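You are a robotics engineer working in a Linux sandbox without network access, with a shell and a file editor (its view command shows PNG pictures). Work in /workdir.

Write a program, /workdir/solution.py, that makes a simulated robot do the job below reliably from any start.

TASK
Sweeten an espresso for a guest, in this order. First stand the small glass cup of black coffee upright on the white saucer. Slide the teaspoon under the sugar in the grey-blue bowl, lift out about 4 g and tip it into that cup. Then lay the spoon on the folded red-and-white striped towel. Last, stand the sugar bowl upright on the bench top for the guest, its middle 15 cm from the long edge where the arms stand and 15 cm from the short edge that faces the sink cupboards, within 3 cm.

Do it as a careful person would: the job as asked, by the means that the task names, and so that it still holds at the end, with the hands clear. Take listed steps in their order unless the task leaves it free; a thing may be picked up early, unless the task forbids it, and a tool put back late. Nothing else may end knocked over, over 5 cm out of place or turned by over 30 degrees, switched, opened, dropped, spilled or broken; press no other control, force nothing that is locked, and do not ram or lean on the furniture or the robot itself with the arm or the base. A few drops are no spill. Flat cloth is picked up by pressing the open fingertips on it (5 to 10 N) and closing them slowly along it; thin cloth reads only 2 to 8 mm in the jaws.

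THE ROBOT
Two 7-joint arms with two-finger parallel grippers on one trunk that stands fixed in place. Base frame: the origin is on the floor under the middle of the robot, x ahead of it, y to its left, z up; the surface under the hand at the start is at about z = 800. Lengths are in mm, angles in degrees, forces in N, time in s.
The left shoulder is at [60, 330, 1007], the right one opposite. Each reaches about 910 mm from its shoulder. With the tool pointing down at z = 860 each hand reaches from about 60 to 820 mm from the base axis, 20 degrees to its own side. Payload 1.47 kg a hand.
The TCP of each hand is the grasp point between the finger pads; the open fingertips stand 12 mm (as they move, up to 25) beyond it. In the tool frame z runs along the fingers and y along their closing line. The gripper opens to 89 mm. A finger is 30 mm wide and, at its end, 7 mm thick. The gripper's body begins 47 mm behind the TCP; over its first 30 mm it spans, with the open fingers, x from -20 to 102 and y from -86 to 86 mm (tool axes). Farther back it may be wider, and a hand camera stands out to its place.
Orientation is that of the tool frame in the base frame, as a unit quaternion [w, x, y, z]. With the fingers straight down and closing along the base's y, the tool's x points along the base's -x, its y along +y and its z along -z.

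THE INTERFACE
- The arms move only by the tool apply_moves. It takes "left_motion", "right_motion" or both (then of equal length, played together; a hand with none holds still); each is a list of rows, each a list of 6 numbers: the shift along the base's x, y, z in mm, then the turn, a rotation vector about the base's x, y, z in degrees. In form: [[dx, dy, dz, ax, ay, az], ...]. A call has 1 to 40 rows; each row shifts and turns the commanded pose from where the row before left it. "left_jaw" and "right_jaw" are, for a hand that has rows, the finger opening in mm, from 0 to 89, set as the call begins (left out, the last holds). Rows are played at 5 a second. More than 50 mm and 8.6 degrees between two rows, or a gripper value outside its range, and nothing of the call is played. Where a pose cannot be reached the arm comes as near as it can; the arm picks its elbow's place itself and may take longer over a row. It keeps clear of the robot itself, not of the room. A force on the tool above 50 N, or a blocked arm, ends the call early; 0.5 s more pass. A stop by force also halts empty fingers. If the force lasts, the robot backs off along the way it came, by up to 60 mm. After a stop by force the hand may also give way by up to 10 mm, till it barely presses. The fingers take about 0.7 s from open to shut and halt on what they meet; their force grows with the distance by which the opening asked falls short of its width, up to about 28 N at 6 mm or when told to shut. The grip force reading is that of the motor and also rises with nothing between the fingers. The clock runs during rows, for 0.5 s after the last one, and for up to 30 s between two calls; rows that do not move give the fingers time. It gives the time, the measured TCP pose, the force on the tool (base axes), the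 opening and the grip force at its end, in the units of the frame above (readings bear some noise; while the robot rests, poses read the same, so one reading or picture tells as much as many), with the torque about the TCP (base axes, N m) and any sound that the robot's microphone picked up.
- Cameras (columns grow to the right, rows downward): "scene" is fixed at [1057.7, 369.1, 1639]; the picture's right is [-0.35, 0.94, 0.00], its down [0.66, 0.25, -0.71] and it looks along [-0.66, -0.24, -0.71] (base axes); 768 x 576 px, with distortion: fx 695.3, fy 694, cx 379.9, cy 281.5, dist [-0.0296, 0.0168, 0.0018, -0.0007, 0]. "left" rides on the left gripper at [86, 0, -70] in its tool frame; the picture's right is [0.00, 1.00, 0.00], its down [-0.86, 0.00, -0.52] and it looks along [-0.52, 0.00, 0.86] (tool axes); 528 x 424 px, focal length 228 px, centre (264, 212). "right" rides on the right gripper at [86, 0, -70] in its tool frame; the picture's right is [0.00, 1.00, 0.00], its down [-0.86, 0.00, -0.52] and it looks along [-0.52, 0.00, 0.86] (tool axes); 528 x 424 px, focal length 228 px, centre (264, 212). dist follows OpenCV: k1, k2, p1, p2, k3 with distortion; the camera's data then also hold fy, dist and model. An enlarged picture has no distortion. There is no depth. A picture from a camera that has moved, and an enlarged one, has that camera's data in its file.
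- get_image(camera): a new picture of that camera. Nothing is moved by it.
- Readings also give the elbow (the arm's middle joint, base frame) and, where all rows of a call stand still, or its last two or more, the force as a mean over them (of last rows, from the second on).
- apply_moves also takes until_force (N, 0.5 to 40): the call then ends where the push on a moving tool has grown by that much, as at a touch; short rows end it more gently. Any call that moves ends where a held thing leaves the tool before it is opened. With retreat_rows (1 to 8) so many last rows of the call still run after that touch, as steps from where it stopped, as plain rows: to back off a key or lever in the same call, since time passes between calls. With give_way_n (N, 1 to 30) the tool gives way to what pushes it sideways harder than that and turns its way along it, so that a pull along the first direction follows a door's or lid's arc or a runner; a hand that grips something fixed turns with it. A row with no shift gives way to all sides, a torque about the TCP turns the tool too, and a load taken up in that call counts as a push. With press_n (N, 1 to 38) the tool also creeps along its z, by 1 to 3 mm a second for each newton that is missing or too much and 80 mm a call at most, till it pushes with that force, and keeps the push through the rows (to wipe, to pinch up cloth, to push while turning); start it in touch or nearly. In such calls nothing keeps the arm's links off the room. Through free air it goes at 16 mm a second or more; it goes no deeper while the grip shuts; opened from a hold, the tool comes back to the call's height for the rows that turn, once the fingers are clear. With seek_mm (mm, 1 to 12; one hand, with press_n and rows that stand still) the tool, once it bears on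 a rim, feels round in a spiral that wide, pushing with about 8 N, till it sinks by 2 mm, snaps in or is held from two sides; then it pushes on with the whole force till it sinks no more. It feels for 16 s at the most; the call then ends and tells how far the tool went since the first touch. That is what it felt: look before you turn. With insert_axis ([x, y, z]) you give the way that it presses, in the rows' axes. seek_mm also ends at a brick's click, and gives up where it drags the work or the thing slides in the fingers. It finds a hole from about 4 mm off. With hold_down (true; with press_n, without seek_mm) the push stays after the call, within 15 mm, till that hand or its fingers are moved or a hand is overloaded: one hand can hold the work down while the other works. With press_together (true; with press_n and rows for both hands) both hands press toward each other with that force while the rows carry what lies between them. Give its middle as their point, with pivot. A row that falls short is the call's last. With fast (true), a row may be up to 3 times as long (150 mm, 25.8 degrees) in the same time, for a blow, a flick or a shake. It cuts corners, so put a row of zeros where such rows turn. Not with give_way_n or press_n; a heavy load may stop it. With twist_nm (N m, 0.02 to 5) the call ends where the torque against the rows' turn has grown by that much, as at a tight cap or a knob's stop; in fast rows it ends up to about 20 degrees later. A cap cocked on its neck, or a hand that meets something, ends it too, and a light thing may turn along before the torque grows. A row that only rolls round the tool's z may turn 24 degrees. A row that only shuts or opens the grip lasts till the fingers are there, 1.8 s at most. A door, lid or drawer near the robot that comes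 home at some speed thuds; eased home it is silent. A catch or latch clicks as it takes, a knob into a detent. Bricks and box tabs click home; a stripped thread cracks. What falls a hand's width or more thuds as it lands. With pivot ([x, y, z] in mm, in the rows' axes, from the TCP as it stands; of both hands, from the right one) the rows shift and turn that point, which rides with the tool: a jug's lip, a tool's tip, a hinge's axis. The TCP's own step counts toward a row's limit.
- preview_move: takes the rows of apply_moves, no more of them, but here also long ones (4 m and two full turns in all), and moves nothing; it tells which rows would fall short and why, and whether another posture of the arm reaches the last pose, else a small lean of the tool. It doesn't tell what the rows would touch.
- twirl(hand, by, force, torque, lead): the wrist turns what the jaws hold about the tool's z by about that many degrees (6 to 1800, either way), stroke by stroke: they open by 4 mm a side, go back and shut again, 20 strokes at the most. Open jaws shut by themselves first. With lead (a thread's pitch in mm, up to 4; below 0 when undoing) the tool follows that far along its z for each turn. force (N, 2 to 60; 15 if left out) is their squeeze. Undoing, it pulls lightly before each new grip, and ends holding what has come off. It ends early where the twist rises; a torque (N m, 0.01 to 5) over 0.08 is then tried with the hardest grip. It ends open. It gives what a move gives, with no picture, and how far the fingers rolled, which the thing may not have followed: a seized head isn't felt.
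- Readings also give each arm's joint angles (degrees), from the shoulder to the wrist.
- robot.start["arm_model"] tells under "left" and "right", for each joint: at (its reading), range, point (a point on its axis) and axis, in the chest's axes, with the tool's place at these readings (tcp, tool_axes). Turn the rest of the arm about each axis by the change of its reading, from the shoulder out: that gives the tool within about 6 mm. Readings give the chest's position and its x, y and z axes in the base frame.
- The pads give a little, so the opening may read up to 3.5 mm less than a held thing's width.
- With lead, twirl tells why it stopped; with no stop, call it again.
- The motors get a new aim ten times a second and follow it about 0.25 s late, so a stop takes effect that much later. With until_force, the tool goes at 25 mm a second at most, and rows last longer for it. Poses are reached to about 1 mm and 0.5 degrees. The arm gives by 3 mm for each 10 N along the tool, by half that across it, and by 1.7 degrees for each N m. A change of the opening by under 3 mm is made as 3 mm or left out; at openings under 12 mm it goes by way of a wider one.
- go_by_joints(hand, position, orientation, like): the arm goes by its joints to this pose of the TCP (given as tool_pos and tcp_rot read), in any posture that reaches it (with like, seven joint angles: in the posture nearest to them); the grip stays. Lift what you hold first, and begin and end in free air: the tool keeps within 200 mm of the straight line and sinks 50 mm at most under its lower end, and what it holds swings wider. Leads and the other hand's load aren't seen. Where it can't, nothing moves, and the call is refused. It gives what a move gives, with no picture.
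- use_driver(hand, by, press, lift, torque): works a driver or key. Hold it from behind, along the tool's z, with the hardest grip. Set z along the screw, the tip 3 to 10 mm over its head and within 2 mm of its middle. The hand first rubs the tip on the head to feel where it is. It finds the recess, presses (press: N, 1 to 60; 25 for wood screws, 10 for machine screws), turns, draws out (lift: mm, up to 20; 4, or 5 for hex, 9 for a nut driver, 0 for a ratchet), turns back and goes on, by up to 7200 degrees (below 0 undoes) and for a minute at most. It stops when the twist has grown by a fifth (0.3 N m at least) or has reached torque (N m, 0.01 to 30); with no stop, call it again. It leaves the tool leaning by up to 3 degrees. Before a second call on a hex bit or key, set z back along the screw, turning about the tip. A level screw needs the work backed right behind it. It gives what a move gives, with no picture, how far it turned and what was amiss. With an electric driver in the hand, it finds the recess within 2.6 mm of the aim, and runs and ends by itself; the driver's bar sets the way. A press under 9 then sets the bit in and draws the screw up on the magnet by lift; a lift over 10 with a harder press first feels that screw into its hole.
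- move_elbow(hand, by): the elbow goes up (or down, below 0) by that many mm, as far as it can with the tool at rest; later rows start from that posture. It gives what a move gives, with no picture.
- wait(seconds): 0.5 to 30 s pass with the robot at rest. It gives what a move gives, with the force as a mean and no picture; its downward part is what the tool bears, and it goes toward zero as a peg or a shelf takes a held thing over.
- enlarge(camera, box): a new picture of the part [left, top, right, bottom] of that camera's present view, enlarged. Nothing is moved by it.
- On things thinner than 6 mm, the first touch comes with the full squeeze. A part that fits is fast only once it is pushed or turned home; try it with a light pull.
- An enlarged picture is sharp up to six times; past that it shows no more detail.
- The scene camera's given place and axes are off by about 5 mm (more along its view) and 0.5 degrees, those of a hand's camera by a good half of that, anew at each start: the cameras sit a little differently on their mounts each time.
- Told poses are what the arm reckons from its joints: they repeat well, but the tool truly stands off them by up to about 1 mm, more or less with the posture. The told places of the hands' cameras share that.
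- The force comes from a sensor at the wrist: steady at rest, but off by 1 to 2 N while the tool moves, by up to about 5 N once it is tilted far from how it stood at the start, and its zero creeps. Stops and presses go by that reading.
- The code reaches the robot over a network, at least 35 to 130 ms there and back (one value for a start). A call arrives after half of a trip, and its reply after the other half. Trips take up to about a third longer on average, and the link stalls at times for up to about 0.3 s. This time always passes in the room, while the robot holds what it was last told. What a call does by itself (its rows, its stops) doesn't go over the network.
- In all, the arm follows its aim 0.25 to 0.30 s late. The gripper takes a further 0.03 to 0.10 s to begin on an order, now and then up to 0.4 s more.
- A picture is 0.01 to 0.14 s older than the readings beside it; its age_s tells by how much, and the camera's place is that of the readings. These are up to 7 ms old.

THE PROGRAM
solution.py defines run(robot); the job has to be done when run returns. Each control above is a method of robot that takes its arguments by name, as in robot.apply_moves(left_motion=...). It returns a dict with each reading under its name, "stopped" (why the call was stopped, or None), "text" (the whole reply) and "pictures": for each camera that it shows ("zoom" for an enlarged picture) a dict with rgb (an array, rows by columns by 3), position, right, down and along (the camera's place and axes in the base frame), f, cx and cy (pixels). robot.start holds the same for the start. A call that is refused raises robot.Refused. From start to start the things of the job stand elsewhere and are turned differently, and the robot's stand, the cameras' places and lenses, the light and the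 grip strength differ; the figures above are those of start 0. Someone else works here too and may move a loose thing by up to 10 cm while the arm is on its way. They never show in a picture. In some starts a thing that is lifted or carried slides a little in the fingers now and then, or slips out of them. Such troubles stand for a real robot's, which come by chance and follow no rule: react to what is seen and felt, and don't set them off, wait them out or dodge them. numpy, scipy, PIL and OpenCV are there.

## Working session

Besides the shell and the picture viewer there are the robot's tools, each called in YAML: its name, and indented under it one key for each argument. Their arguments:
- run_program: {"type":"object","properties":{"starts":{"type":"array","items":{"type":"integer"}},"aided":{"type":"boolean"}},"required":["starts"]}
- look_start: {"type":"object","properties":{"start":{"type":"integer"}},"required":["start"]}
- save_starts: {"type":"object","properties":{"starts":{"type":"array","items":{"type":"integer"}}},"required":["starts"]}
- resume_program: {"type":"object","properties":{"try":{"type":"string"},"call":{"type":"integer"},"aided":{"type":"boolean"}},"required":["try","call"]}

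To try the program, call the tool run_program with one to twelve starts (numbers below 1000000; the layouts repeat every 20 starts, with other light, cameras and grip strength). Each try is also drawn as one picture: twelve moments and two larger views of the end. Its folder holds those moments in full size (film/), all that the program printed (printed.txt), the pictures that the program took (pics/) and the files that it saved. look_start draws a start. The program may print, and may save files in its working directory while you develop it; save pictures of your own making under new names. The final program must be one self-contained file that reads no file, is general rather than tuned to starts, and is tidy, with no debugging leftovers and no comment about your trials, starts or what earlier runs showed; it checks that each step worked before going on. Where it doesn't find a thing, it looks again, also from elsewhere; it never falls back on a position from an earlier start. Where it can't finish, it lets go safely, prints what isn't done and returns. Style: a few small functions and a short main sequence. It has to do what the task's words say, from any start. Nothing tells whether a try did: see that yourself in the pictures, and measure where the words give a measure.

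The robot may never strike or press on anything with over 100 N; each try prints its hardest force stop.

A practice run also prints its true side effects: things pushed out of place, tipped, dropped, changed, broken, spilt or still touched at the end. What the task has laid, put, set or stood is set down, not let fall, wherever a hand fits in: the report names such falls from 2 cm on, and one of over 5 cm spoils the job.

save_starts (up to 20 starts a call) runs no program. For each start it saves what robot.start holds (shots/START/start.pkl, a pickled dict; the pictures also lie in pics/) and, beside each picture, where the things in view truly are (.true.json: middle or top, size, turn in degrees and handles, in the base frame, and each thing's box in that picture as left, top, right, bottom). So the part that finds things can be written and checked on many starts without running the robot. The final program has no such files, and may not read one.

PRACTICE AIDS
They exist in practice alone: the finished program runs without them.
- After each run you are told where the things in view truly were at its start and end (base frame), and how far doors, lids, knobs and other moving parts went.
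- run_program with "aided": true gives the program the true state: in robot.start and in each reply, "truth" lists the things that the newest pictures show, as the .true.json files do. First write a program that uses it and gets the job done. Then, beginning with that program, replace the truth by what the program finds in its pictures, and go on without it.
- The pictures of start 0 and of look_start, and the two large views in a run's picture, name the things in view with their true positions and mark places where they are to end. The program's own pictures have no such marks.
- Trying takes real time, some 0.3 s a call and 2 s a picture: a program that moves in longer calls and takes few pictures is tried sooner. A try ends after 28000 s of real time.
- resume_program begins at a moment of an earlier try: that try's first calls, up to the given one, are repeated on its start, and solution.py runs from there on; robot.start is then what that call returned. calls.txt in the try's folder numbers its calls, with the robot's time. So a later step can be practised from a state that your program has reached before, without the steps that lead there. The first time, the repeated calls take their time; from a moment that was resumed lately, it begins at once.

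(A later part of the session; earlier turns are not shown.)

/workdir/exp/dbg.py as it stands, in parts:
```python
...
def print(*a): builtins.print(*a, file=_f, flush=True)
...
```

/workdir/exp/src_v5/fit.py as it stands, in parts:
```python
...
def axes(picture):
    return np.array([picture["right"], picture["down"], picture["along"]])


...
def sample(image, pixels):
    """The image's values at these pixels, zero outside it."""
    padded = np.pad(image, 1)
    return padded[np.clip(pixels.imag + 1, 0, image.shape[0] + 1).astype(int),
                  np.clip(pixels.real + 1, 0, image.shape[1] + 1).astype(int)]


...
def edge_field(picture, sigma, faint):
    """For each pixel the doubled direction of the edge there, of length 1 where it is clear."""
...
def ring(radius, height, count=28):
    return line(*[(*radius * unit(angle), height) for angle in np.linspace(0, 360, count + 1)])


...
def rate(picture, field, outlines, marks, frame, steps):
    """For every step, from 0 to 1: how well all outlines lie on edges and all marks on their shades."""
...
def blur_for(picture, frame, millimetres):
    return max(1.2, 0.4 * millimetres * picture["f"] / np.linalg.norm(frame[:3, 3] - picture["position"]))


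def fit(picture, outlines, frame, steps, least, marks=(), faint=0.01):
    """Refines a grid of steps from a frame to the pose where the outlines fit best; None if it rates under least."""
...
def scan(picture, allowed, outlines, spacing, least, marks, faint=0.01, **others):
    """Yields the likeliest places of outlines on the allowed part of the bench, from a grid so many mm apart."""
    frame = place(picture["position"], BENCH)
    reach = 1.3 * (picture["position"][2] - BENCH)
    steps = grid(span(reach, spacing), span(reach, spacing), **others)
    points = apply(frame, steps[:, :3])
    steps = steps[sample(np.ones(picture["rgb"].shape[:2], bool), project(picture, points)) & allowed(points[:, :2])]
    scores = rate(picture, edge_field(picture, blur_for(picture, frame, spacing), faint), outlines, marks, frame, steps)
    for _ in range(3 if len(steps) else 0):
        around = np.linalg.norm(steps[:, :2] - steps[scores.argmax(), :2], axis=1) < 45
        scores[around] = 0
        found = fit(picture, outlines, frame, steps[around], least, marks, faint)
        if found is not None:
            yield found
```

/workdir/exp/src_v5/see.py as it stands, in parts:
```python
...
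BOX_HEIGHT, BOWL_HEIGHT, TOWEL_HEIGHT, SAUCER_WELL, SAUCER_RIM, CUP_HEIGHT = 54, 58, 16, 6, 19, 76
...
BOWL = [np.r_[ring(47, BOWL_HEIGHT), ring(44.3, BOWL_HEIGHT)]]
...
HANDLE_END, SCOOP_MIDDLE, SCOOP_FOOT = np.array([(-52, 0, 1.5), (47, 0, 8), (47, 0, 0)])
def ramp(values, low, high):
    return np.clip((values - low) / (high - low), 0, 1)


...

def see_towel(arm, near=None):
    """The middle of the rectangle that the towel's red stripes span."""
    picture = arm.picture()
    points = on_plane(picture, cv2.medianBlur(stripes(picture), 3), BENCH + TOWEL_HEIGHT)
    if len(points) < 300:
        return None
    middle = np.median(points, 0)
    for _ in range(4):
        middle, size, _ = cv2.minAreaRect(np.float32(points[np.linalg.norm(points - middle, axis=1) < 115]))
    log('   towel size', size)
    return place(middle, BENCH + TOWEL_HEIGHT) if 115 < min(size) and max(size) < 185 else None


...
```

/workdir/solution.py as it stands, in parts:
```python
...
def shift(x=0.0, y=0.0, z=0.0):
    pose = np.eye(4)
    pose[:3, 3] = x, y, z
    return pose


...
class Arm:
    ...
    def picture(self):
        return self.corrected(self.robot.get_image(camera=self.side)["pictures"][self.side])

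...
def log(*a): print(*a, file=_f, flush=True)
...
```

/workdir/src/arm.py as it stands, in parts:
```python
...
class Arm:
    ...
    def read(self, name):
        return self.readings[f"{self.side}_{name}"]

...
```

run_program:
  starts: [332,333,334,335,336,337,338,339,213,305]
  aided: true

```text
start 332: the program ran to its end; ended at 291 s after 151 calls; force stops 0; side effects: none; picture: runs/041_start332/film.png
truly, at the start (base frame, mm): small glass cup middle [658.0, 445.0, 838.0], turned -1.0 degrees; saucer middle [438.0, 326.0, 810.0], turned -101.0 degrees; teaspoon middle [563.0, -222.0, 807.0], turned 120.0 degrees; sugar bowl middle [450.0, 0.0, 883.0], turned -90.0 degrees; folded tea towel middle [645.0, 2.0, 808.0], turned -134.0 degrees; coffee bench front top [470.0, 570.0, 800.0], turned -90.0 degrees; sugar box middle [450.0, 0.0, 827.0], turned -90.0 degrees
truly, at the end (base frame, mm): small glass cup middle [443.0, 314.0, 844.0], turned -60.0 degrees; saucer middle [438.0, 326.0, 810.0], turned -101.0 degrees; teaspoon middle [645.0, 3.0, 824.0], turned 30.0 degrees; sugar bowl middle [482.0, -228.0, 829.0], turned -91.0 degrees; folded tea towel middle [645.0, 2.0, 808.0], turned -134.0 degrees; coffee bench front top [470.0, 570.0, 800.0], turned -90.0 degrees; sugar box middle [450.0, 0.0, 827.0], turned -90.0 degrees; decaf coffee capsule middle [824.0, -66.0, 818.0], turned 55.0 degrees; steel waste bowl middle [870.0, -270.0, 835.0], turned -90.0 degrees; used dark coffee capsule middle [867.0, -251.0, 817.0], turned -90.0 degrees; used mild coffee capsule middle [874.0, -290.0, 817.0], turned -20.0 degrees; vanilla coffee capsule middle [872.0, -119.0, 818.0], turned 105.0 degrees; decaf coffee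 capsule middle [873.0, -68.0, 818.0], turned -180.0 degrees; wooden capsule tray middle [875.0, -45.0, 809.0], turned -93.0 degrees; dark coffee capsule middle [833.0, 29.0, 818.0], turned -38.0 degrees; vanilla coffee capsule middle [918.0, -118.0, 818.0], turned -101.0 degrees
truly, parts that move: froth dial turns from -60 (shut) to 60 (open) degrees: 60 at the start, 60 to 60 on the way, 60 at the end; latte machine capsule lid turns from 0 (shut) to 85 (open) degrees: -0 at the start, -0 to -0 on the way, -0 at the end; espresso button slides from 0 (shut) to 2 (open) mm: -0 at the start, -0 to -0 on the way, -0 at the end; long coffee button slides from 0 (shut) to 2 (open) mm: -0 at the start, -0 to -0 on the way, -0 at the end; latte button slides from 0 (shut) to 2 (open) mm: -0 at the start, -0 to -0 on the way, -0 at the end
The job is done.

start 333: the program ran to its end; ended at 301 s after 166 calls; force stops 0; side effects: none; picture: runs/041_start333/film.png
truly, at the start (base frame, mm): small glass cup middle [723.0, 235.0, 838.0], turned 155.0 degrees; saucer middle [458.0, 378.0, 810.0], turned -147.0 degrees; teaspoon middle [483.0, -184.0, 807.0], turned 173.0 degrees; sugar bowl middle [450.0, -50.0, 883.0], turned -90.0 degrees; folded tea towel middle [642.0, -27.0, 808.0], turned 170.0 degrees; coffee bench front top [470.0, 520.0, 800.0], turned -90.0 degrees; sugar box middle [450.0, -50.0, 827.0], turned -90.0 degrees
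truly, at the end (base frame, mm): small glass cup middle [449.0, 385.0, 844.0], turned 136.0 degrees; saucer middle [458.0, 378.0, 810.0], turned -147.0 degrees; teaspoon middle [638.0, -24.0, 824.0], turned 28.0 degrees; sugar bowl middle [481.0, -277.0, 829.0], turned -90.0 degrees; folded tea towel middle [642.0, -28.0, 808.0], turned 170.0 degrees; coffee bench front top [470.0, 520.0, 800.0], turned -90.0 degrees; sugar box middle [450.0, -50.0, 827.0], turned -90.0 degrees; decaf coffee capsule middle [824.0, -116.0, 818.0], turned 55.0 degrees; steel waste bowl middle [870.0, -320.0, 835.0], turned -90.0 degrees; wooden capsule tray middle [875.0, -95.0, 809.0], turned -93.0 degrees; dark coffee capsule middle [833.0, -21.0, 818.0], turned -38.0 degrees; used vanilla coffee capsule middle [667.0, 687.0, 814.0], turned -86.0 degrees; mild coffee capsule middle [877.0, -69.0, 818.0], turned 104.0 degrees; double-wall glass mug middle [857.0, 463.0, 852.0], turned -6.0 degrees
truly, parts that move: froth dial turns from -60 (shut) to 60 (open) degrees: 60 at the start, 60 to 60 on the way, 60 at the end; latte machine capsule lid turns from 0 (shut) to 85 (open) degrees: -0 at the start, -0 to -0 on the way, -0 at the end; latte button slides from 0 (shut) to 2 (open) mm: -0 at the start, -0 to -0 on the way, -0 at the end
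The job is done.

start 334: the program ran to its end; ended at 233 s after 130 calls; force stops 0; side effects: none; picture: runs/041_start334/film.png
truly, at the start (base frame, mm): small glass cup middle [624.0, 308.0, 838.0], turned 68.0 degrees; saucer middle [358.0, 201.0, 810.0], turned 4.0 degrees; teaspoon middle [348.0, -300.0, 807.0], turned -94.0 degrees; sugar bowl middle [400.0, 0.0, 883.0], turned -90.0 degrees; folded tea towel middle [600.0, -51.0, 808.0], turned -93.0 degrees; coffee bench front top [420.0, 570.0, 800.0], turned -90.0 degrees; sugar box middle [400.0, 0.0, 827.0], turned -90.0 degrees; cup size dial middle [632.0, 795.0, 1063.0], turned to -50.0 degrees (shut -50.0, open 50.0); steam machine brew button middle [638.0, 797.0, 1031.0], slid to -0.0 (shut 0.0, open 2.0); steam wand middle [671.0, 807.0, 940.0], turned to 0.0 degrees (shut 0.0, open 72.0); used vanilla coffee capsule middle [618.0, 737.0, 814.0], turned -86.0 degrees; decaf coffee capsule middle [774.0, -66.0, 818.0], turned 55.0 degrees
truly, at the end (base frame, mm): small glass cup middle [359.0, 216.0, 844.0], turned 90.0 degrees; saucer middle [358.0, 201.0, 810.0], turned 4.0 degrees; teaspoon middle [600.0, -54.0, 824.0], turned 28.0 degrees; sugar bowl middle [429.0, -229.0, 829.0], turned -88.0 degrees; folded tea towel middle [600.0, -51.0, 808.0], turned -93.0 degrees; coffee bench front top [420.0, 570.0, 800.0], turned -90.0 degrees; sugar box middle [400.0, 0.0, 827.0], turned -90.0 degrees; decaf coffee capsule middle [774.0, -66.0, 818.0], turned 55.0 degrees; steel waste bowl middle [820.0, -270.0, 835.0], turned -90.0 degrees; used dark coffee capsule middle [817.0, -251.0, 817.0], turned -90.0 degrees; used mild coffee capsule middle [824.0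, -290.0, 817.0], turned -20.0 degrees; vanilla coffee capsule middle [822.0, -119.0, 818.0], turned 105.0 degrees; milk spout middle [832.0, 282.0, 979.0], turned to 0.0 degrees (shut 0.0, open 75.0); decaf coffee capsule middle [823.0, -68.0, 818.0], turned -180.0 degrees; double-wall glass mug middle [807.0, 513.0, 852.0], turned -6.0 degrees; froth dial middle [842.0, 236.0, 1029.0], turned to 60.0 degrees (shut -60.0, open 60.0)
truly, parts that move: cup size dial turns from -50 (shut) to 50 (open) degrees: -50 at the start, -50 to -50 on the way, -50 at the end; steam machine brew button slides from 0 (shut) to 2 (open) mm: -0 at the start, -0 to -0 on the way, -0 at the end; steam wand turns from 0 (shut) to 72 (open) degrees: 0 at the start, 0 to 0 on the way, 0 at the end; milk spout turns from 0 (shut) to 75 (open) degrees: 0 at the start, 0 to 0 on the way, 0 at the end; froth dial turns from -60 (shut) to 60 (open) degrees: 60 at the start, 60 to 60 on the way, 60 at the end; latte machine capsule lid turns from 0 (shut) to 85 (open) degrees: -0 at the start, -0 to -0 on the way, -0 at the end; frother button slides from 0 (shut) to 2 (open) mm: -0 at the start, -0 to -0 on the way, -0 at the end
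The job is done.

start 335: the program ran to its end; ended at 239 s after 132 calls; force stops 0; side effects: none; picture: runs/041_start335/film.png
truly, at the start (base frame, mm): small glass cup middle [706.0, 405.0, 838.0], turned -76.0 degrees; saucer middle [458.0, 176.0, 810.0], turned 28.0 degrees; teaspoon middle [436.0, -234.0, 807.0], turned 111.0 degrees; sugar bowl middle [500.0, -50.0, 883.0], turned -90.0 degrees; folded tea towel middle [676.0, -100.0, 808.0], turned 92.0 degrees; coffee bench front top [520.0, 520.0, 800.0], turned -90.0 degrees; sugar box middle [500.0, -50.0, 827.0], turned -90.0 degrees; folding cup shelf middle [701.0, 828.0, 945.0], turned to 92.0 degrees (shut 0.0, open 92.0)
truly, at the end (base frame, mm): small glass cup middle [458.0, 164.0, 844.0], turned -94.0 degrees; saucer middle [458.0, 176.0, 810.0], turned 28.0 degrees; teaspoon middle [680.0, -99.0, 824.0], turned 21.0 degrees; sugar bowl middle [534.0, -278.0, 829.0], turned -92.0 degrees; folded tea towel middle [675.0, -99.0, 808.0], turned 92.0 degrees; coffee bench front top [520.0, 520.0, 800.0], turned -90.0 degrees; sugar box middle [500.0, -50.0, 827.0], turned -90.0 degrees; decaf coffee capsule middle [874.0, -116.0, 818.0], turned 55.0 degrees; steel waste bowl middle [920.0, -320.0, 835.0], turned -90.0 degrees; vanilla coffee capsule middle [922.0, -169.0, 818.0], turned 105.0 degrees; decaf coffee capsule middle [923.0, -118.0, 818.0], turned -180.0 degrees; wooden capsule tray middle [925.0, -95.0, 809.0], turned -93.0 degrees; dark coffee capsule middle [883.0, -21.0, 818.0], turned -38.0 degrees; mild coffee capsule middle [927.0, -69.0, 818.0], turned 104.0 degrees
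truly, parts that move: folding cup shelf turns from 0 (shut) to 92 (open) degrees: 92 at the start, 92 to 92 on the way, 92 at the end; froth dial turns from -60 (shut) to 60 (open) degrees: 60 at the start, 60 to 60 on the way, 60 at the end; latte machine capsule lid turns from 0 (shut) to 85 (open) degrees: -0 at the start, -0 to -0 on the way, -0 at the end; espresso button slides from 0 (shut) to 2 (open) mm: -0 at the start, -0 to -0 on the way, -0 at the end
The job is done.

start 336: the program ran to its end; ended at 236 s after 132 calls; force stops 0; side effects: none; picture: runs/041_start336/film.png
truly, at the start (base frame, mm): small glass cup middle [686.0, 419.0, 838.0], turned -139.0 degrees; saucer middle [508.0, 304.0, 810.0], turned -21.0 degrees; teaspoon middle [525.0, -318.0, 807.0], turned 104.0 degrees; sugar bowl middle [500.0, -100.0, 883.0], turned -90.0 degrees; folded tea towel middle [709.0, -118.0, 808.0], turned -137.0 degrees; coffee bench front top [520.0, 470.0, 800.0], turned -90.0 degrees; sugar box middle [500.0, -100.0, 827.0], turned -90.0 degrees; steam machine brew button middle [738.0, 697.0, 1031.0], slid to -0.0 (shut 0.0, open 2.0); folding cup shelf middle [701.0, 778.0, 945.0], turned to 92.0 degrees (shut 0.0, open 92.0)
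truly, at the end (base frame, mm): small glass cup middle [500.0, 296.0, 844.0], turned -135.0 degrees; saucer middle [508.0, 304.0, 810.0], turned -21.0 degrees; teaspoon middle [711.0, -119.0, 824.0], turned 18.0 degrees; sugar bowl middle [534.0, -330.0, 829.0], turned -91.0 degrees; folded tea towel middle [709.0, -118.0, 808.0], turned -137.0 degrees; coffee bench front top [520.0, 470.0, 800.0], turned -90.0 degrees; sugar box middle [500.0, -100.0, 827.0], turned -90.0 degrees; decaf coffee capsule middle [874.0, -166.0, 818.0], turned 55.0 degrees; steel waste bowl middle [920.0, -370.0, 835.0], turned -90.0 degrees; used dark coffee capsule middle [917.0, -351.0, 817.0], turned -90.0 degrees; used mild coffee capsule middle [924.0, -390.0, 817.0], turned -20.0 degrees; vanilla coffee capsule middle [922.0, -219.0, 818.0], turned 105.0 degrees; decaf coffee capsule middle [923.0, -168.0, 818.0], turned -180.0 degrees; wooden capsule tray middle [925.0, -145.0, 809.0], turned -93.0 degrees; dark coffee capsule middle [883.0, -71.0, 818.0], turned -38.0 degrees; used vanilla coffee capsule middle [717.0, 637.0, 814.0], turned -86.0 degrees
truly, parts that move: steam machine brew button slides from 0 (shut) to 2 (open) mm: -0 at the start, -0 to -0 on the way, -0 at the end; folding cup shelf turns from 0 (shut) to 92 (open) degrees: 92 at the start, 92 to 92 on the way, 92 at the end; milk spout turns from 0 (shut) to 75 (open) degrees: 0 at the start, 0 to 0 on the way, 0 at the end; froth dial turns from -60 (shut) to 60 (open) degrees: 60 at the start, 60 to 60 on the way, 60 at the end; latte machine capsule lid turns from 0 (shut) to 85 (open) degrees: -0 at the start, -0 to -0 on the way, -0 at the end
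The job is done.

start 337: the program ran to its end; ended at 275 s after 147 calls; force stops 0; side effects: none; picture: runs/041_start337/film.png
truly, at the start (base frame, mm): small glass cup middle [667.0, 167.0, 838.0], turned -2.0 degrees; saucer middle [432.0, 170.0, 810.0], turned 143.0 degrees; teaspoon middle [336.0, -412.0, 807.0], turned -1.0 degrees; sugar bowl middle [400.0, -100.0, 883.0], turned -90.0 degrees; folded tea towel middle [610.0, -170.0, 808.0], turned 8.0 degrees; coffee bench front top [420.0, 470.0, 800.0], turned -90.0 degrees; sugar box middle [400.0, -100.0, 827.0], turned -90.0 degrees
truly, at the end (base frame, mm): small glass cup middle [446.0, 175.0, 844.0], turned 22.0 degrees; saucer middle [432.0, 170.0, 810.0], turned 143.0 degrees; teaspoon middle [605.0, -169.0, 824.0], turned 16.0 degrees; sugar bowl middle [430.0, -330.0, 829.0], turned -90.0 degrees; folded tea towel middle [610.0, -170.0, 808.0], turned 8.0 degrees; coffee bench front top [420.0, 470.0, 800.0], turned -90.0 degrees; sugar box middle [400.0, -100.0, 827.0], turned -90.0 degrees; decaf coffee capsule middle [774.0, -166.0, 818.0], turned 55.0 degrees; steel waste bowl middle [820.0, -370.0, 835.0], turned -90.0 degrees; used dark coffee capsule middle [817.0, -351.0, 817.0], turned -90.0 degrees; used vanilla coffee capsule middle [617.0, 637.0, 814.0], turned -86.0 degrees; used mild coffee capsule middle [824.0, -390.0, 817.0], turned -20.0 degrees; vanilla coffee capsule middle [822.0, -219.0, 818.0], turned 105.0 degrees; double-wall glass mug middle [807.0, 413.0, 852.0], turned -6.0 degrees; decaf coffee capsule middle [823.0, -168.0, 818.0], turned -180.0 degrees; double-wall glass mug middle [751.0, 634.0, 852.0], turned 56.0 degrees
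truly, parts that move: milk spout turns from 0 (shut) to 75 (open) degrees: 0 at the start, 0 to 0 on the way, 0 at the end; froth dial turns from -60 (shut) to 60 (open) degrees: 60 at the start, 60 to 60 on the way, 60 at the end; latte machine capsule lid turns from 0 (shut) to 85 (open) degrees: -0 at the start, -0 to -0 on the way, -0 at the end; frother button slides from 0 (shut) to 2 (open) mm: -0 at the start, -0 to -0 on the way, -0 at the end
The job is done.

start 338: the program ran to its end; ended at 270 s after 140 calls; force stops 0; side effects: none; picture: runs/041_start338/film.png
truly, at the start (base frame, mm): small glass cup middle [624.0, 312.0, 838.0], turned 66.0 degrees; saucer middle [392.0, 178.0, 810.0], turned -98.0 degrees; teaspoon middle [525.0, -306.0, 807.0], turned 75.0 degrees; sugar bowl middle [450.0, -100.0, 883.0], turned -90.0 degrees; folded tea towel middle [676.0, -310.0, 808.0], turned 178.0 degrees; coffee bench front top [470.0, 470.0, 800.0], turned -90.0 degrees; cup size dial middle [682.0, 695.0, 1063.0], turned to -50.0 degrees (shut -50.0, open 50.0); steam machine brew button middle [688.0, 697.0, 1031.0], slid to -0.0 (shut 0.0, open 2.0); steam machine capsule lid middle [727.0, 758.0, 1105.0], turned to -0.0 degrees (shut 0.0, open 100.0); folding cup shelf middle [651.0, 779.0, 945.0], turned to 92.0 degrees (shut 0.0, open 92.0); sugar box middle [450.0, -100.0, 827.0], turned -90.0 degrees; steam wand middle [721.0, 708.0, 940.0], turned to 0.0 degrees (shut 0.0, open 72.0); used vanilla coffee capsule middle [667.0, 637.0, 814.0], turned -86.0 degrees; steam machine drip tray middle [692.0, 733.0, 828.0], turned -55.0 degrees; steam espresso machine middle [814.0, 818.0, 956.0], turned -55.0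 degrees; steam machine power switch middle [792.0, 732.0, 873.0], turned to 22.0 degrees (shut -22.0, open 22.0)
truly, at the end (base frame, mm): small glass cup middle [399.0, 190.0, 844.0], turned 71.0 degrees; saucer middle [392.0, 178.0, 810.0], turned -98.0 degrees; teaspoon middle [673.0, -308.0, 824.0], turned 3.0 degrees; sugar bowl middle [481.0, -327.0, 829.0], turned -90.0 degrees; folded tea towel middle [676.0, -310.0, 808.0], turned 178.0 degrees; coffee bench front top [470.0, 470.0, 800.0], turned -90.0 degrees; sugar box middle [450.0, -100.0, 827.0], turned -90.0 degrees; decaf coffee capsule middle [824.0, -166.0, 818.0], turned 55.0 degrees; steel waste bowl middle [870.0, -370.0, 835.0], turned -90.0 degrees; used dark coffee capsule middle [867.0, -351.0, 817.0], turned -90.0 degrees; cup size dial middle [682.0, 695.0, 1063.0], turned to -50.0 degrees (shut -50.0, open 50.0); used mild coffee capsule middle [874.0, -390.0, 817.0], turned -20.0 degrees; vanilla coffee capsule middle [872.0, -219.0, 818.0], turned 105.0 degrees; used vanilla coffee capsule middle [667.0, 637.0, 814.0], turned -86.0 degrees; decaf coffee capsule middle [873.0, -168.0, 818.0], turned -180.0 degrees; wooden capsule tray middle [875.0, -145.0, 809.0], turned -93.0 degrees
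truly, parts that move: cup size dial turns from -50 (shut) to 50 (open) degrees: -50 at the start, -50 to -50 on the way, -50 at the end; steam machine brew button slides from 0 (shut) to 2 (open) mm: -0 at the start, -0 to -0 on the way, -0 at the end; steam machine capsule lid turns from 0 (shut) to 100 (open) degrees: -0 at the start, -0 to -0 on the way, -0 at the end; folding cup shelf turns from 0 (shut) to 92 (open) degrees: 92 at the start, 92 to 92 on the way, 92 at the end; steam wand turns from 0 (shut) to 72 (open) degrees: 0 at the start, 0 to 0 on the way, 0 at the end; steam machine power switch turns from -22 (shut) to 22 (open) degrees: 22 at the start, 22 to 22 on the way, 22 at the end; milk spout turns from 0 (shut) to 75 (open) degrees: 0 at the start, 0 to 0 on the way, 0 at the end; froth dial turns from -60 (shut) to 60 (open) degrees: 60 at the start, 60 to 60 on the way, 60 at the end
The job is done.

start 339: the program ran to its end; ended at 235 s after 129 calls; force stops 0; side effects: none; picture: runs/041_start339/film.png
truly, at the start (base frame, mm): small glass cup middle [602.0, 416.0, 838.0], turned -116.0 degrees; saucer middle [443.0, 208.0, 810.0], turned 138.0 degrees; teaspoon middle [581.0, -218.0, 807.0], turned -42.0 degrees; sugar bowl middle [450.0, -50.0, 883.0], turned -90.0 degrees; folded tea towel middle [675.0, -8.0, 808.0], turned 26.0 degrees; coffee bench front top [470.0, 520.0, 800.0], turned -90.0 degrees; sugar box middle [450.0, -50.0, 827.0], turned -90.0 degrees
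truly, at the end (base frame, mm): small glass cup middle [439.0, 197.0, 844.0], turned -116.0 degrees; saucer middle [443.0, 208.0, 810.0], turned 138.0 degrees; teaspoon middle [673.0, -9.0, 824.0], turned 27.0 degrees; sugar bowl middle [480.0, -279.0, 829.0], turned -86.0 degrees; folded tea towel middle [675.0, -9.0, 808.0], turned 27.0 degrees; coffee bench front top [470.0, 520.0, 800.0], turned -90.0 degrees; sugar box middle [450.0, -50.0, 827.0], turned -90.0 degrees; decaf coffee capsule middle [824.0, -116.0, 818.0], turned 55.0 degrees; steel waste bowl middle [870.0, -320.0, 835.0], turned -90.0 degrees; vanilla coffee capsule middle [872.0, -169.0, 818.0], turned 105.0 degrees; decaf coffee capsule middle [873.0, -118.0, 818.0], turned -180.0 degrees; cup size dial middle [682.0, 745.0, 1063.0], turned to -50.0 degrees (shut -50.0, open 50.0); steam machine brew button middle [688.0, 747.0, 1031.0], slid to -0.0 (shut 0.0, open 2.0); wooden capsule tray middle [875.0, -95.0, 809.0], turned -93.0 degrees; dark coffee capsule middle [833.0, -21.0, 818.0], turned -38.0 degrees; used vanilla coffee capsule middle [667.0, 687.0, 814.0], turned -86.0 degrees
truly, parts that move: froth dial turns from -60 (shut) to 60 (open) degrees: 60 at the start, 60 to 60 on the way, 60 at the end; latte machine capsule lid turns from 0 (shut) to 85 (open) degrees: -0 at the start, -0 to -0 on the way, -0 at the end; frother button slides from 0 (shut) to 2 (open) mm: -0 at the start, -0 to -0 on the way, -0 at the end; steam machine brew button slides from 0 (shut) to 2 (open) mm: -0 at the start, -0 to -0 on the way, -0 at the end; cup size dial turns from -50 (shut) to 50 (open) degrees: -50 at the start, -50 to -50 on the way, -50 at the end; steam wand turns from 0 (shut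) to 72 (open) degrees: 0 at the start, 0 to 0 on the way, 0 at the end
The job is done.

start 213: the program ran to its end; ended at 412 s after 243 calls; force stops 0; side effects: none; picture: runs/041_start213/film.png
truly, at the start (base frame, mm): small glass cup middle [723.0, 235.0, 838.0], turned 155.0 degrees; saucer middle [458.0, 378.0, 810.0], turned -147.0 degrees; teaspoon middle [483.0, -184.0, 807.0], turned 173.0 degrees; sugar bowl middle [450.0, -50.0, 883.0], turned -90.0 degrees; folded tea towel middle [642.0, -27.0, 808.0], turned 170.0 degrees; coffee bench front top [470.0, 520.0, 800.0], turned -90.0 degrees; sugar box middle [450.0, -50.0, 827.0], turned -90.0 degrees; folding cup shelf middle [651.0, 829.0, 945.0], turned to 92.0 degrees (shut 0.0, open 92.0); used vanilla coffee capsule middle [667.0, 687.0, 814.0], turned -86.0 degrees; steam wand middle [721.0, 758.0, 940.0], turned to 0.0 degrees (shut 0.0, open 72.0)
truly, at the end (base frame, mm): small glass cup middle [451.0, 386.0, 844.0], turned 135.0 degrees; saucer middle [458.0, 378.0, 810.0], turned -147.0 degrees; teaspoon middle [640.0, -23.0, 824.0], turned 27.0 degrees; sugar bowl middle [480.0, -276.0, 829.0], turned -88.0 degrees; folded tea towel middle [642.0, -27.0, 808.0], turned 170.0 degrees; coffee bench front top [470.0, 520.0, 800.0], turned -90.0 degrees; sugar box middle [450.0, -50.0, 827.0], turned -90.0 degrees; decaf coffee capsule middle [824.0, -116.0, 818.0], turned 55.0 degrees; steel waste bowl middle [870.0, -320.0, 835.0], turned -90.0 degrees; decaf coffee capsule middle [873.0, -118.0, 818.0], turned -180.0 degrees; wooden capsule tray middle [875.0, -95.0, 809.0], turned -93.0 degrees; dark coffee capsule middle [833.0, -21.0, 818.0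], turned -38.0 degrees; used vanilla coffee capsule middle [667.0, 687.0, 814.0], turned -86.0 degrees; mild coffee capsule middle [877.0, -69.0, 818.0], turned 104.0 degrees; double-wall glass mug middle [857.0, 463.0, 852.0], turned -6.0 degrees
truly, parts that move: folding cup shelf turns from 0 (shut) to 92 (open) degrees: 92 at the start, 92 to 92 on the way, 92 at the end; steam wand turns from 0 (shut) to 72 (open) degrees: 0 at the start, 0 to 0 on the way, 0 at the end; froth dial turns from -60 (shut) to 60 (open) degrees: 60 at the start, 60 to 60 on the way, 60 at the end; latte machine capsule lid turns from 0 (shut) to 85 (open) degrees: -0 at the start, -0 to -0 on the way, -0 at the end; latte button slides from 0 (shut) to 2 (open) mm: -0 at the start, -0 to -0 on the way, -0 at the end
The spoon slipped out of the right hand.
The spoon slipped out of the right hand.
The spoon slipped out of the left hand.
The job is done.

start 305: the program ran to its end; ended at 309 s after 177 calls; force stops 0; side effects: none; picture: runs/041_start305/film.png
truly, at the start (base frame, mm): small glass cup middle [638.0, 425.0, 838.0], turned -84.0 degrees; saucer middle [526.0, 150.0, 810.0], turned 82.0 degrees; teaspoon middle [442.0, -181.0, 807.0], turned -164.0 degrees; sugar bowl middle [450.0, -50.0, 883.0], turned -90.0 degrees; folded tea towel middle [660.0, -259.0, 808.0], turned 24.0 degrees; coffee bench front top [470.0, 520.0, 800.0], turned -90.0 degrees; sugar box middle [450.0, -50.0, 827.0], turned -90.0 degrees; cup size dial middle [682.0, 745.0, 1063.0], turned to -50.0 degrees (shut -50.0, open 50.0); steam machine brew button middle [688.0, 747.0, 1031.0], slid to -0.0 (shut 0.0, open 2.0); folding cup shelf middle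 [651.0, 828.0, 945.0], turned to 92.0 degrees (shut 0.0, open 92.0); used vanilla coffee capsule middle [667.0, 687.0, 814.0], turned -86.0 degrees; steam wand middle [721.0, 757.0, 940.0], turned to 0.0 degrees (shut 0.0, open 72.0); steam machine capsule lid middle [727.0, 807.0, 1105.0], turned to -0.0 degrees (shut 0.0, open 100.0)
truly, at the end (base frame, mm): small glass cup middle [518.0, 140.0, 844.0], turned -135.0 degrees; saucer middle [526.0, 150.0, 810.0], turned 82.0 degrees; teaspoon middle [662.0, -259.0, 824.0], turned 7.0 degrees; sugar bowl middle [482.0, -279.0, 829.0], turned -92.0 degrees; folded tea towel middle [660.0, -260.0, 808.0], turned 24.0 degrees; sugar box middle [450.0, -50.0, 827.0], turned -90.0 degrees; decaf coffee capsule middle [824.0, -116.0, 818.0], turned 55.0 degrees; steel waste bowl middle [870.0, -320.0, 835.0], turned -90.0 degrees; used dark coffee capsule middle [867.0, -301.0, 817.0], turned -90.0 degrees; used mild coffee capsule middle [874.0, -340.0, 817.0], turned -20.0 degrees; vanilla coffee capsule middle [872.0, -169.0, 818.0], turned 105.0 degrees; decaf coffee capsule middle [873.0, -118.0, 818.0], turned -180.0 degrees; cup size dial middle [682.0, 745.0, 1063.0], turned to -50.0 degrees (shut -50.0, open 50.0); wooden capsule tray middle [875.0, -95.0, 809.0], turned -93.0 degrees; steam machine brew button middle [688.0, 747.0, 1031.0], slid to -0.0 (shut 0.0, open 2.0); dark coffee capsule middle [833.0, -21.0, 818.0], turned -38.0 degrees
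truly, parts that move: cup size dial turns from -50 (shut) to 50 (open) degrees: -50 at the start, -50 to -50 on the way, -50 at the end; steam machine brew button slides from 0 (shut) to 2 (open) mm: -0 at the start, -0 to -0 on the way, -0 at the end; folding cup shelf turns from 0 (shut) to 92 (open) degrees: 92 at the start, 92 to 92 on the way, 92 at the end; steam wand turns from 0 (shut) to 72 (open) degrees: 0 at the start, 0 to 0 on the way, 0 at the end; steam machine capsule lid turns from 0 (shut) to 100 (open) degrees: -0 at the start, -0 to -0 on the way, -0 at the end; froth dial turns from -60 (shut) to 60 (open) degrees: 60 at the start, 60 to 60 on the way, 60 at the end; latte machine capsule lid turns from 0 (shut) to 85 (open) degrees: -0 at the start, -0 to -0 on the way, -0 at the end; espresso button slides from 0 (shut) to 2 (open) mm: -0 at the start, -0 to -0 on the way, -0 at the end
The cup has slid in the left hand.
The job is done.
```

```bash
cd /workdir && python tools/sum.py 041 && cat > tools/final.sh <<'E'
#!/bin/sh
cd /workdir; cat src/arm.py src/fit.py src/see.py src/job.py | grep -v '^ *log(' > solution.py; python -c "import solution"
awk 'length > 120 {print FILENAME": "FNR": "length}' solution.py
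python - <<'P'
import ast,collections
t=ast.parse(open('/workdir/solution.py').read())
load=collections.Counter(); store=set()
for n in ast.walk(t):
    if isinstance(n,ast.Name): (load.update([n.id]) if isinstance(n.ctx,ast.Load) else store.add(n.id))
    if isinstance(n,ast.Attribute): (load.update([n.attr]) if isinstance(n.ctx,ast.Load) else store.add(n.attr))
    if isinstance(n,(ast.FunctionDef,ast.ClassDef)): store.add(n.name)
print('unused',sorted(s for s in store if not load[s]))
for f in ast.walk(t):
    if isinstance(f,ast.FunctionDef):
        l={n.id for n in ast.walk(f) if isinstance(n,ast.Name) and isinstance(n.ctx,ast.Load)}
        s={n.id for n in ast.walk(f) if isinstance(n,ast.Name) and isinstance(n.ctx,ast.Store)}|{a.arg for a in f.args.args}
        if s-l-{'_'}: print(f.name,s-l)
P
wc -l solution.py
E
chmod +x tools/final.sh; tools/final.sh; awk 'length > 120' solution.py
```

```text
041_start213  l: J1 122 J7 130 J6min 10 ez 1203 r: J1 82 J7 176 J6min 37 ez 1205 [80.2s r [ 484. -189.  849.] the spoon slipped out of the right hand] [148.7s r [ 478. -278.  848.] the spoon slipped out of the right hand] [216.8s l [ 454. -169.  963.] the spoon slipped out of the left hand] 3.89g
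041_start305  l: J1 120 J7 141 J6min 18 ez 1201 r: J1 126 J7 175 J6min 33 ez 1239 [37.1s l [564. 258. 879.] the cup has slid in the left hand] 4.30g
041_start332  l: J1 106 J7 132 J6min 10 ez 1232 r: J1 63 J7 137 J6min 37 ez 1190 2.55g 2.87g 4.21g
041_start333  l: J1 121 J7 139 J6min 12 ez 1208 r: J1 121 J7 142 J6min 37 ez 1205 1.71g 4.18g
041_start334  l: J1 126 J7 146 J6min 5 ez 1167 r: J1 64 J7 133 J6min 36 ez 1232 4.09g
041_start335  l: J1 100 J7 134 J6min 26 ez 1184 r: J1 64 J7 146 J6min 36 ez 1199 3.72g
041_start336  l: J1 139 J7 132 J6min 6 ez 1155 r: J1 139 J7 151 J6min 37 ez 1179 4.55g
041_start337  l: J1 137 J7 151 J6min 12 ez 1173 r: J1 59 J7 145 J6min 36 ez 1193 3.14g 3.94g
041_start338  l: J1 110 J7 138 J6min 25 ez 1174 r: J1 52 J7 148 J6min 37 ez 1233 3.17g 4.17g
041_start339  l: J1 126 J7 136 J6min 8 ez 1144 r: J1 54 J7 142 J6min 37 ez 1173 4.03g
solution.py: 236: 124
solution.py: 242: 125
solution.py: 465: 137
solution.py: 504: 121
unused ['_', '__init__', 'run']
see_towel {'_', 'near'}
1036 solution.py
    return (ray[..., 0] + 1j * ray[..., 1]) * picture["f"] / np.maximum(ray[..., 2], 1) + picture["cx"] + 1j * picture["cy"]
    rays = np.c_[columns + 0.5 - picture["cx"], rows + 0.5 - picture["cy"], np.full(len(rows), picture["f"])] @ axes(picture)
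        return scan(picture, arm.serves, BOWL, 3, 0.15, [(ramp(blue - red, 0.05, 0.25), ring(44.5, BOWL_HEIGHT, 12))], z=(0, BOX_HEIGHT))
        return pose @ shift(*-SCOOP_FOOT) if np.prod([sample(shade, hollow).mean() for shade in shades]) > 0.36 else None
```

```bash
cd /workdir && cat src/benchpour.py tools/count.py exp/cal1.py | head -120; grep -l -i "spil" -r runs/*/printed.txt | head
```

```text
_k = [0]
def calib(job):
    L, R = job.left, job.right
    job.bowl = search(R, "sugar bowl", see_bowl)
    pick_spoon(job, search(R, "spoon", see_spoon)); hand_over(job)
    rng = np.random.default_rng(int(L.readings['t'] * 10)); first = True
    while _k[0] < 4:
        k = _k[0]
        L.swing(spoon_at(job, rim_of(job.bowl), -20, 60, 35), speed=100, spin=25); L.raise_elbow()
        job.bowl = see_bowl(L, job.bowl); rim = rim_of(job.bowl)
        eye = shift(-192, 0, 73) @ place(rim[:2, 3], rim[2, 3], 180) @ tool(-12) @ np.linalg.inv(CAMERA)
        if first: R.swing(shift(0, -170, 80) @ eye, jaw=89)
        first = False
        R.move(eye)
        p = rng.uniform(36, 42) if k == 0 else rng.uniform(33, 41)
        scoop(job, rim, p); g = weigh(job, rim); print('pitch %.1f' % p, 'area', g and round((g - 2.6) / .0125), 'rec', _n[0])
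        lead_spoon(job, rim, [(20, 5, 10), (20, 35, 0)], speed=30, spin=15)
        o = np.array([(630, 225), (630, 115), (470, 225), (470, 115)][k], float)
        to = lambda x, y, z, p: spoon_at(job, place(o + (x, y), BENCH, -90), 0, z, p)
        _k[0] += 1
        L.move(to(-45, 0, 150, 0), speed=80, spin=15); L.move(to(-45, 10, 70, 25), to(-45, 10, 26, 36), speed=80, spin=20)
        L.move(to(45, 10, 26, 48), to(45, -10, 26, 50), to(-45, -10, 26, 62), to(0, -10, 26, 80), speed=60, spin=15)
        L.rise(130)
        L.swing(place(o + (0, 135), 1120, -90) @ tool(22) @ np.linalg.inv(CAMERA))
        _tag[:] = ['count', o]
        L.close_up(np.r_[o, BENCH], 68)
        L.swing(to(0, 0, 190, 20))

def run(robot):
    job = Job(robot); survey(job); attempt(job, calib, 3)
import sys, cv2, numpy as np
def count(f):
    im=cv2.imread(f).astype(np.float32); g=im[...,0]
    bg=cv2.medianBlur(im[...,0].astype(np.uint8),91).astype(np.float32)
    m=((g/bg>1.15)).astype(np.uint8)
    red=cv2.dilate((im[...,2]>1.9*im[...,1]).astype(np.uint8),np.ones((91,91))); m[red>0]=0
    m=cv2.morphologyEx(m,cv2.MORPH_CLOSE,np.ones((2,2)))
    n,l,st,c=cv2.connectedComponentsWithStats(m); a=st[1:,4]; a=a[(a>12)&(a<6000)]
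    one=np.median(a); return len(a),one,np.maximum(np.round(a/one),1).sum(), round(a.sum()/one)
if __name__=='__main__':
    for f in sys.argv[1:]: print(f,count(f))
exec(open('/workdir/tools/v.py').read())
def scan(tag,tf,outline,n,cands,sel=lambda r:True):
    R=[r for r in recs(tag) if sel(r)]; R=R[::max(1,len(R)//n)]; S=np.zeros((len(cands[0]),len(cands[1])))
    for r in R:
        p=r['picture']; pose,s=fit(p,outline,tf(r),grid(span(6,2),span(6,2))); F=edge_field(p,1.)
        for i,z in enumerate(cands[1]):
            for j,ra in enumerate(cands[0]): S[j,i]+=rate(p,F,ring(ra,z),(),pose,grid())[0]/len(R)
    print(tag,len(R),'z',cands[1]); 
    for ra,row in zip(cands[0],S): print(ra,row)
scan('cupZ',tcup,ring(26,75),30,(np.arange(19,24.1,.5),np.arange(20,50,4)))
scan('cupZ',tcup,ring(26,75),30,(np.arange(24,29.1,1),np.arange(72,79,2)))
scan('saucerZ',tsaucer,ring(74.5,19.5),20,(np.r_[np.arange(26,33,1.),73,74,75,76],[4,6,8,10,18,20]))
scan('bowlZ',tbowl,np.r_[ring(43,58),ring(46,58)],30,(np.arange(41,49.1,1),[54,56,58,60]))
```

```bash
cd /workdir && python - <<'E'
p='src/fit.py'; s=open(p).read()
old='''    return (ray[..., 0] + 1j * ray[..., 1]) * picture["f"] / np.maximum(ray[..., 2], 1) + picture["cx"] + 1j * picture["cy"]
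'''
new='''    scale = picture["f"] / np.maximum(ray[..., 2], 1)
    return (ray[..., 0] + 1j * ray[..., 1]) * scale + picture["cx"] + 1j * picture["cy"]
'''
assert old in s; s=s.replace(old,new)
old='''    rays = np.c_[columns + 0.5 - picture["cx"], rows + 0.5 - picture["cy"], np.full(len(rows), picture["f"])] @ axes(picture)
'''
new='''    rays = np.c_[columns + 0.5 - picture["cx"], rows + 0.5 - picture["cy"], np.full(len(rows), picture["f"])]
    rays = rays @ axes(picture)
'''
assert old in s; s=s.replace(old,new)
old='''    scores = rate(picture, edge_field(picture, blur_for(picture, frame, spacing), faint), outlines, marks, frame, steps)
    for _ in range(3 if len(steps) else 0):
'''
new='''    if len(steps) == 0:
        return
    scores = rate(picture, edge_field(picture, blur_for(picture, frame, spacing), faint), outlines, marks, frame, steps)
    for _ in range(3):
'''
assert old in s; s=s.replace(old,new)
open(p,'w').write(s)
p='src/see.py'; s=open(p).read()
old='''        return scan(picture, arm.serves, BOWL, 3, 0.15, [(ramp(blue - red, 0.05, 0.25), ring(44.5, BOWL_HEIGHT, 12))], z=(0, BOX_HEIGHT))
'''
new='''        marks = [(ramp(blue - red, 0.05, 0.25), ring(44.5, BOWL_HEIGHT, 12))]
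        return scan(picture, arm.serves, BOWL, 3, 0.15, marks, z=(0, BOX_HEIGHT))
'''
assert old in s; s=s.replace(old,new)
old='''        return pose @ shift(*-SCOOP_FOOT) if np.prod([sample(shade, hollow).mean() for shade in shades]) > 0.36 else None
'''
new='''        like_steel = np.prod([sample(shade, hollow).mean() for shade in shades]) > 0.36
        return pose @ shift(*-SCOOP_FOOT) if like_steel else None
'''
assert old in s; s=s.replace(old,new)
old='def see_towel(arm, near=None):'
new='def see_towel(arm, _near=None):'
assert old in s; s=s.replace(old,new)
open(p,'w').write(s)
E
tools/final.sh; grep -n "log\|print" solution.py; grep -n "#" solution.py
```

```text
unused ['_', '__init__', 'run']
see_towel {'_', '_near'}
1042 solution.py
261:    image = smooth(np.log(picture["rgb"] + 25.0), 0.7)
390:    """The logarithms of red, green and blue, relative to the picture's prevailing colour."""
391:    logs = smooth(np.log(picture["rgb"] + 10.0), 0.8)
392:    return np.moveaxis(logs - np.median(logs[:260].reshape(-1, 3), 0), 2, 0)
550:    area = np.cumprod(cv2.morphologyEx(white, cv2.MORPH_CLOSE, np.ones((9, 9))), 1).sum() / 16
1017:            print(f"{trouble}.".capitalize())
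1040:            print(f"Stopped: {trouble}. Not done:", "; ".join(words for _, _, words in STEPS[index:]))
1042:    print("The job is done.")
16:# ---------------------------------------------------------------- poses
82:# ---------------------------------------------------------------- arms
227:# ---------------------------------------------------------------- fitting outlines to pictures
355:# ---------------------------------------------------------------- the things and their shapes
554:# ---------------------------------------------------------------- the job
```

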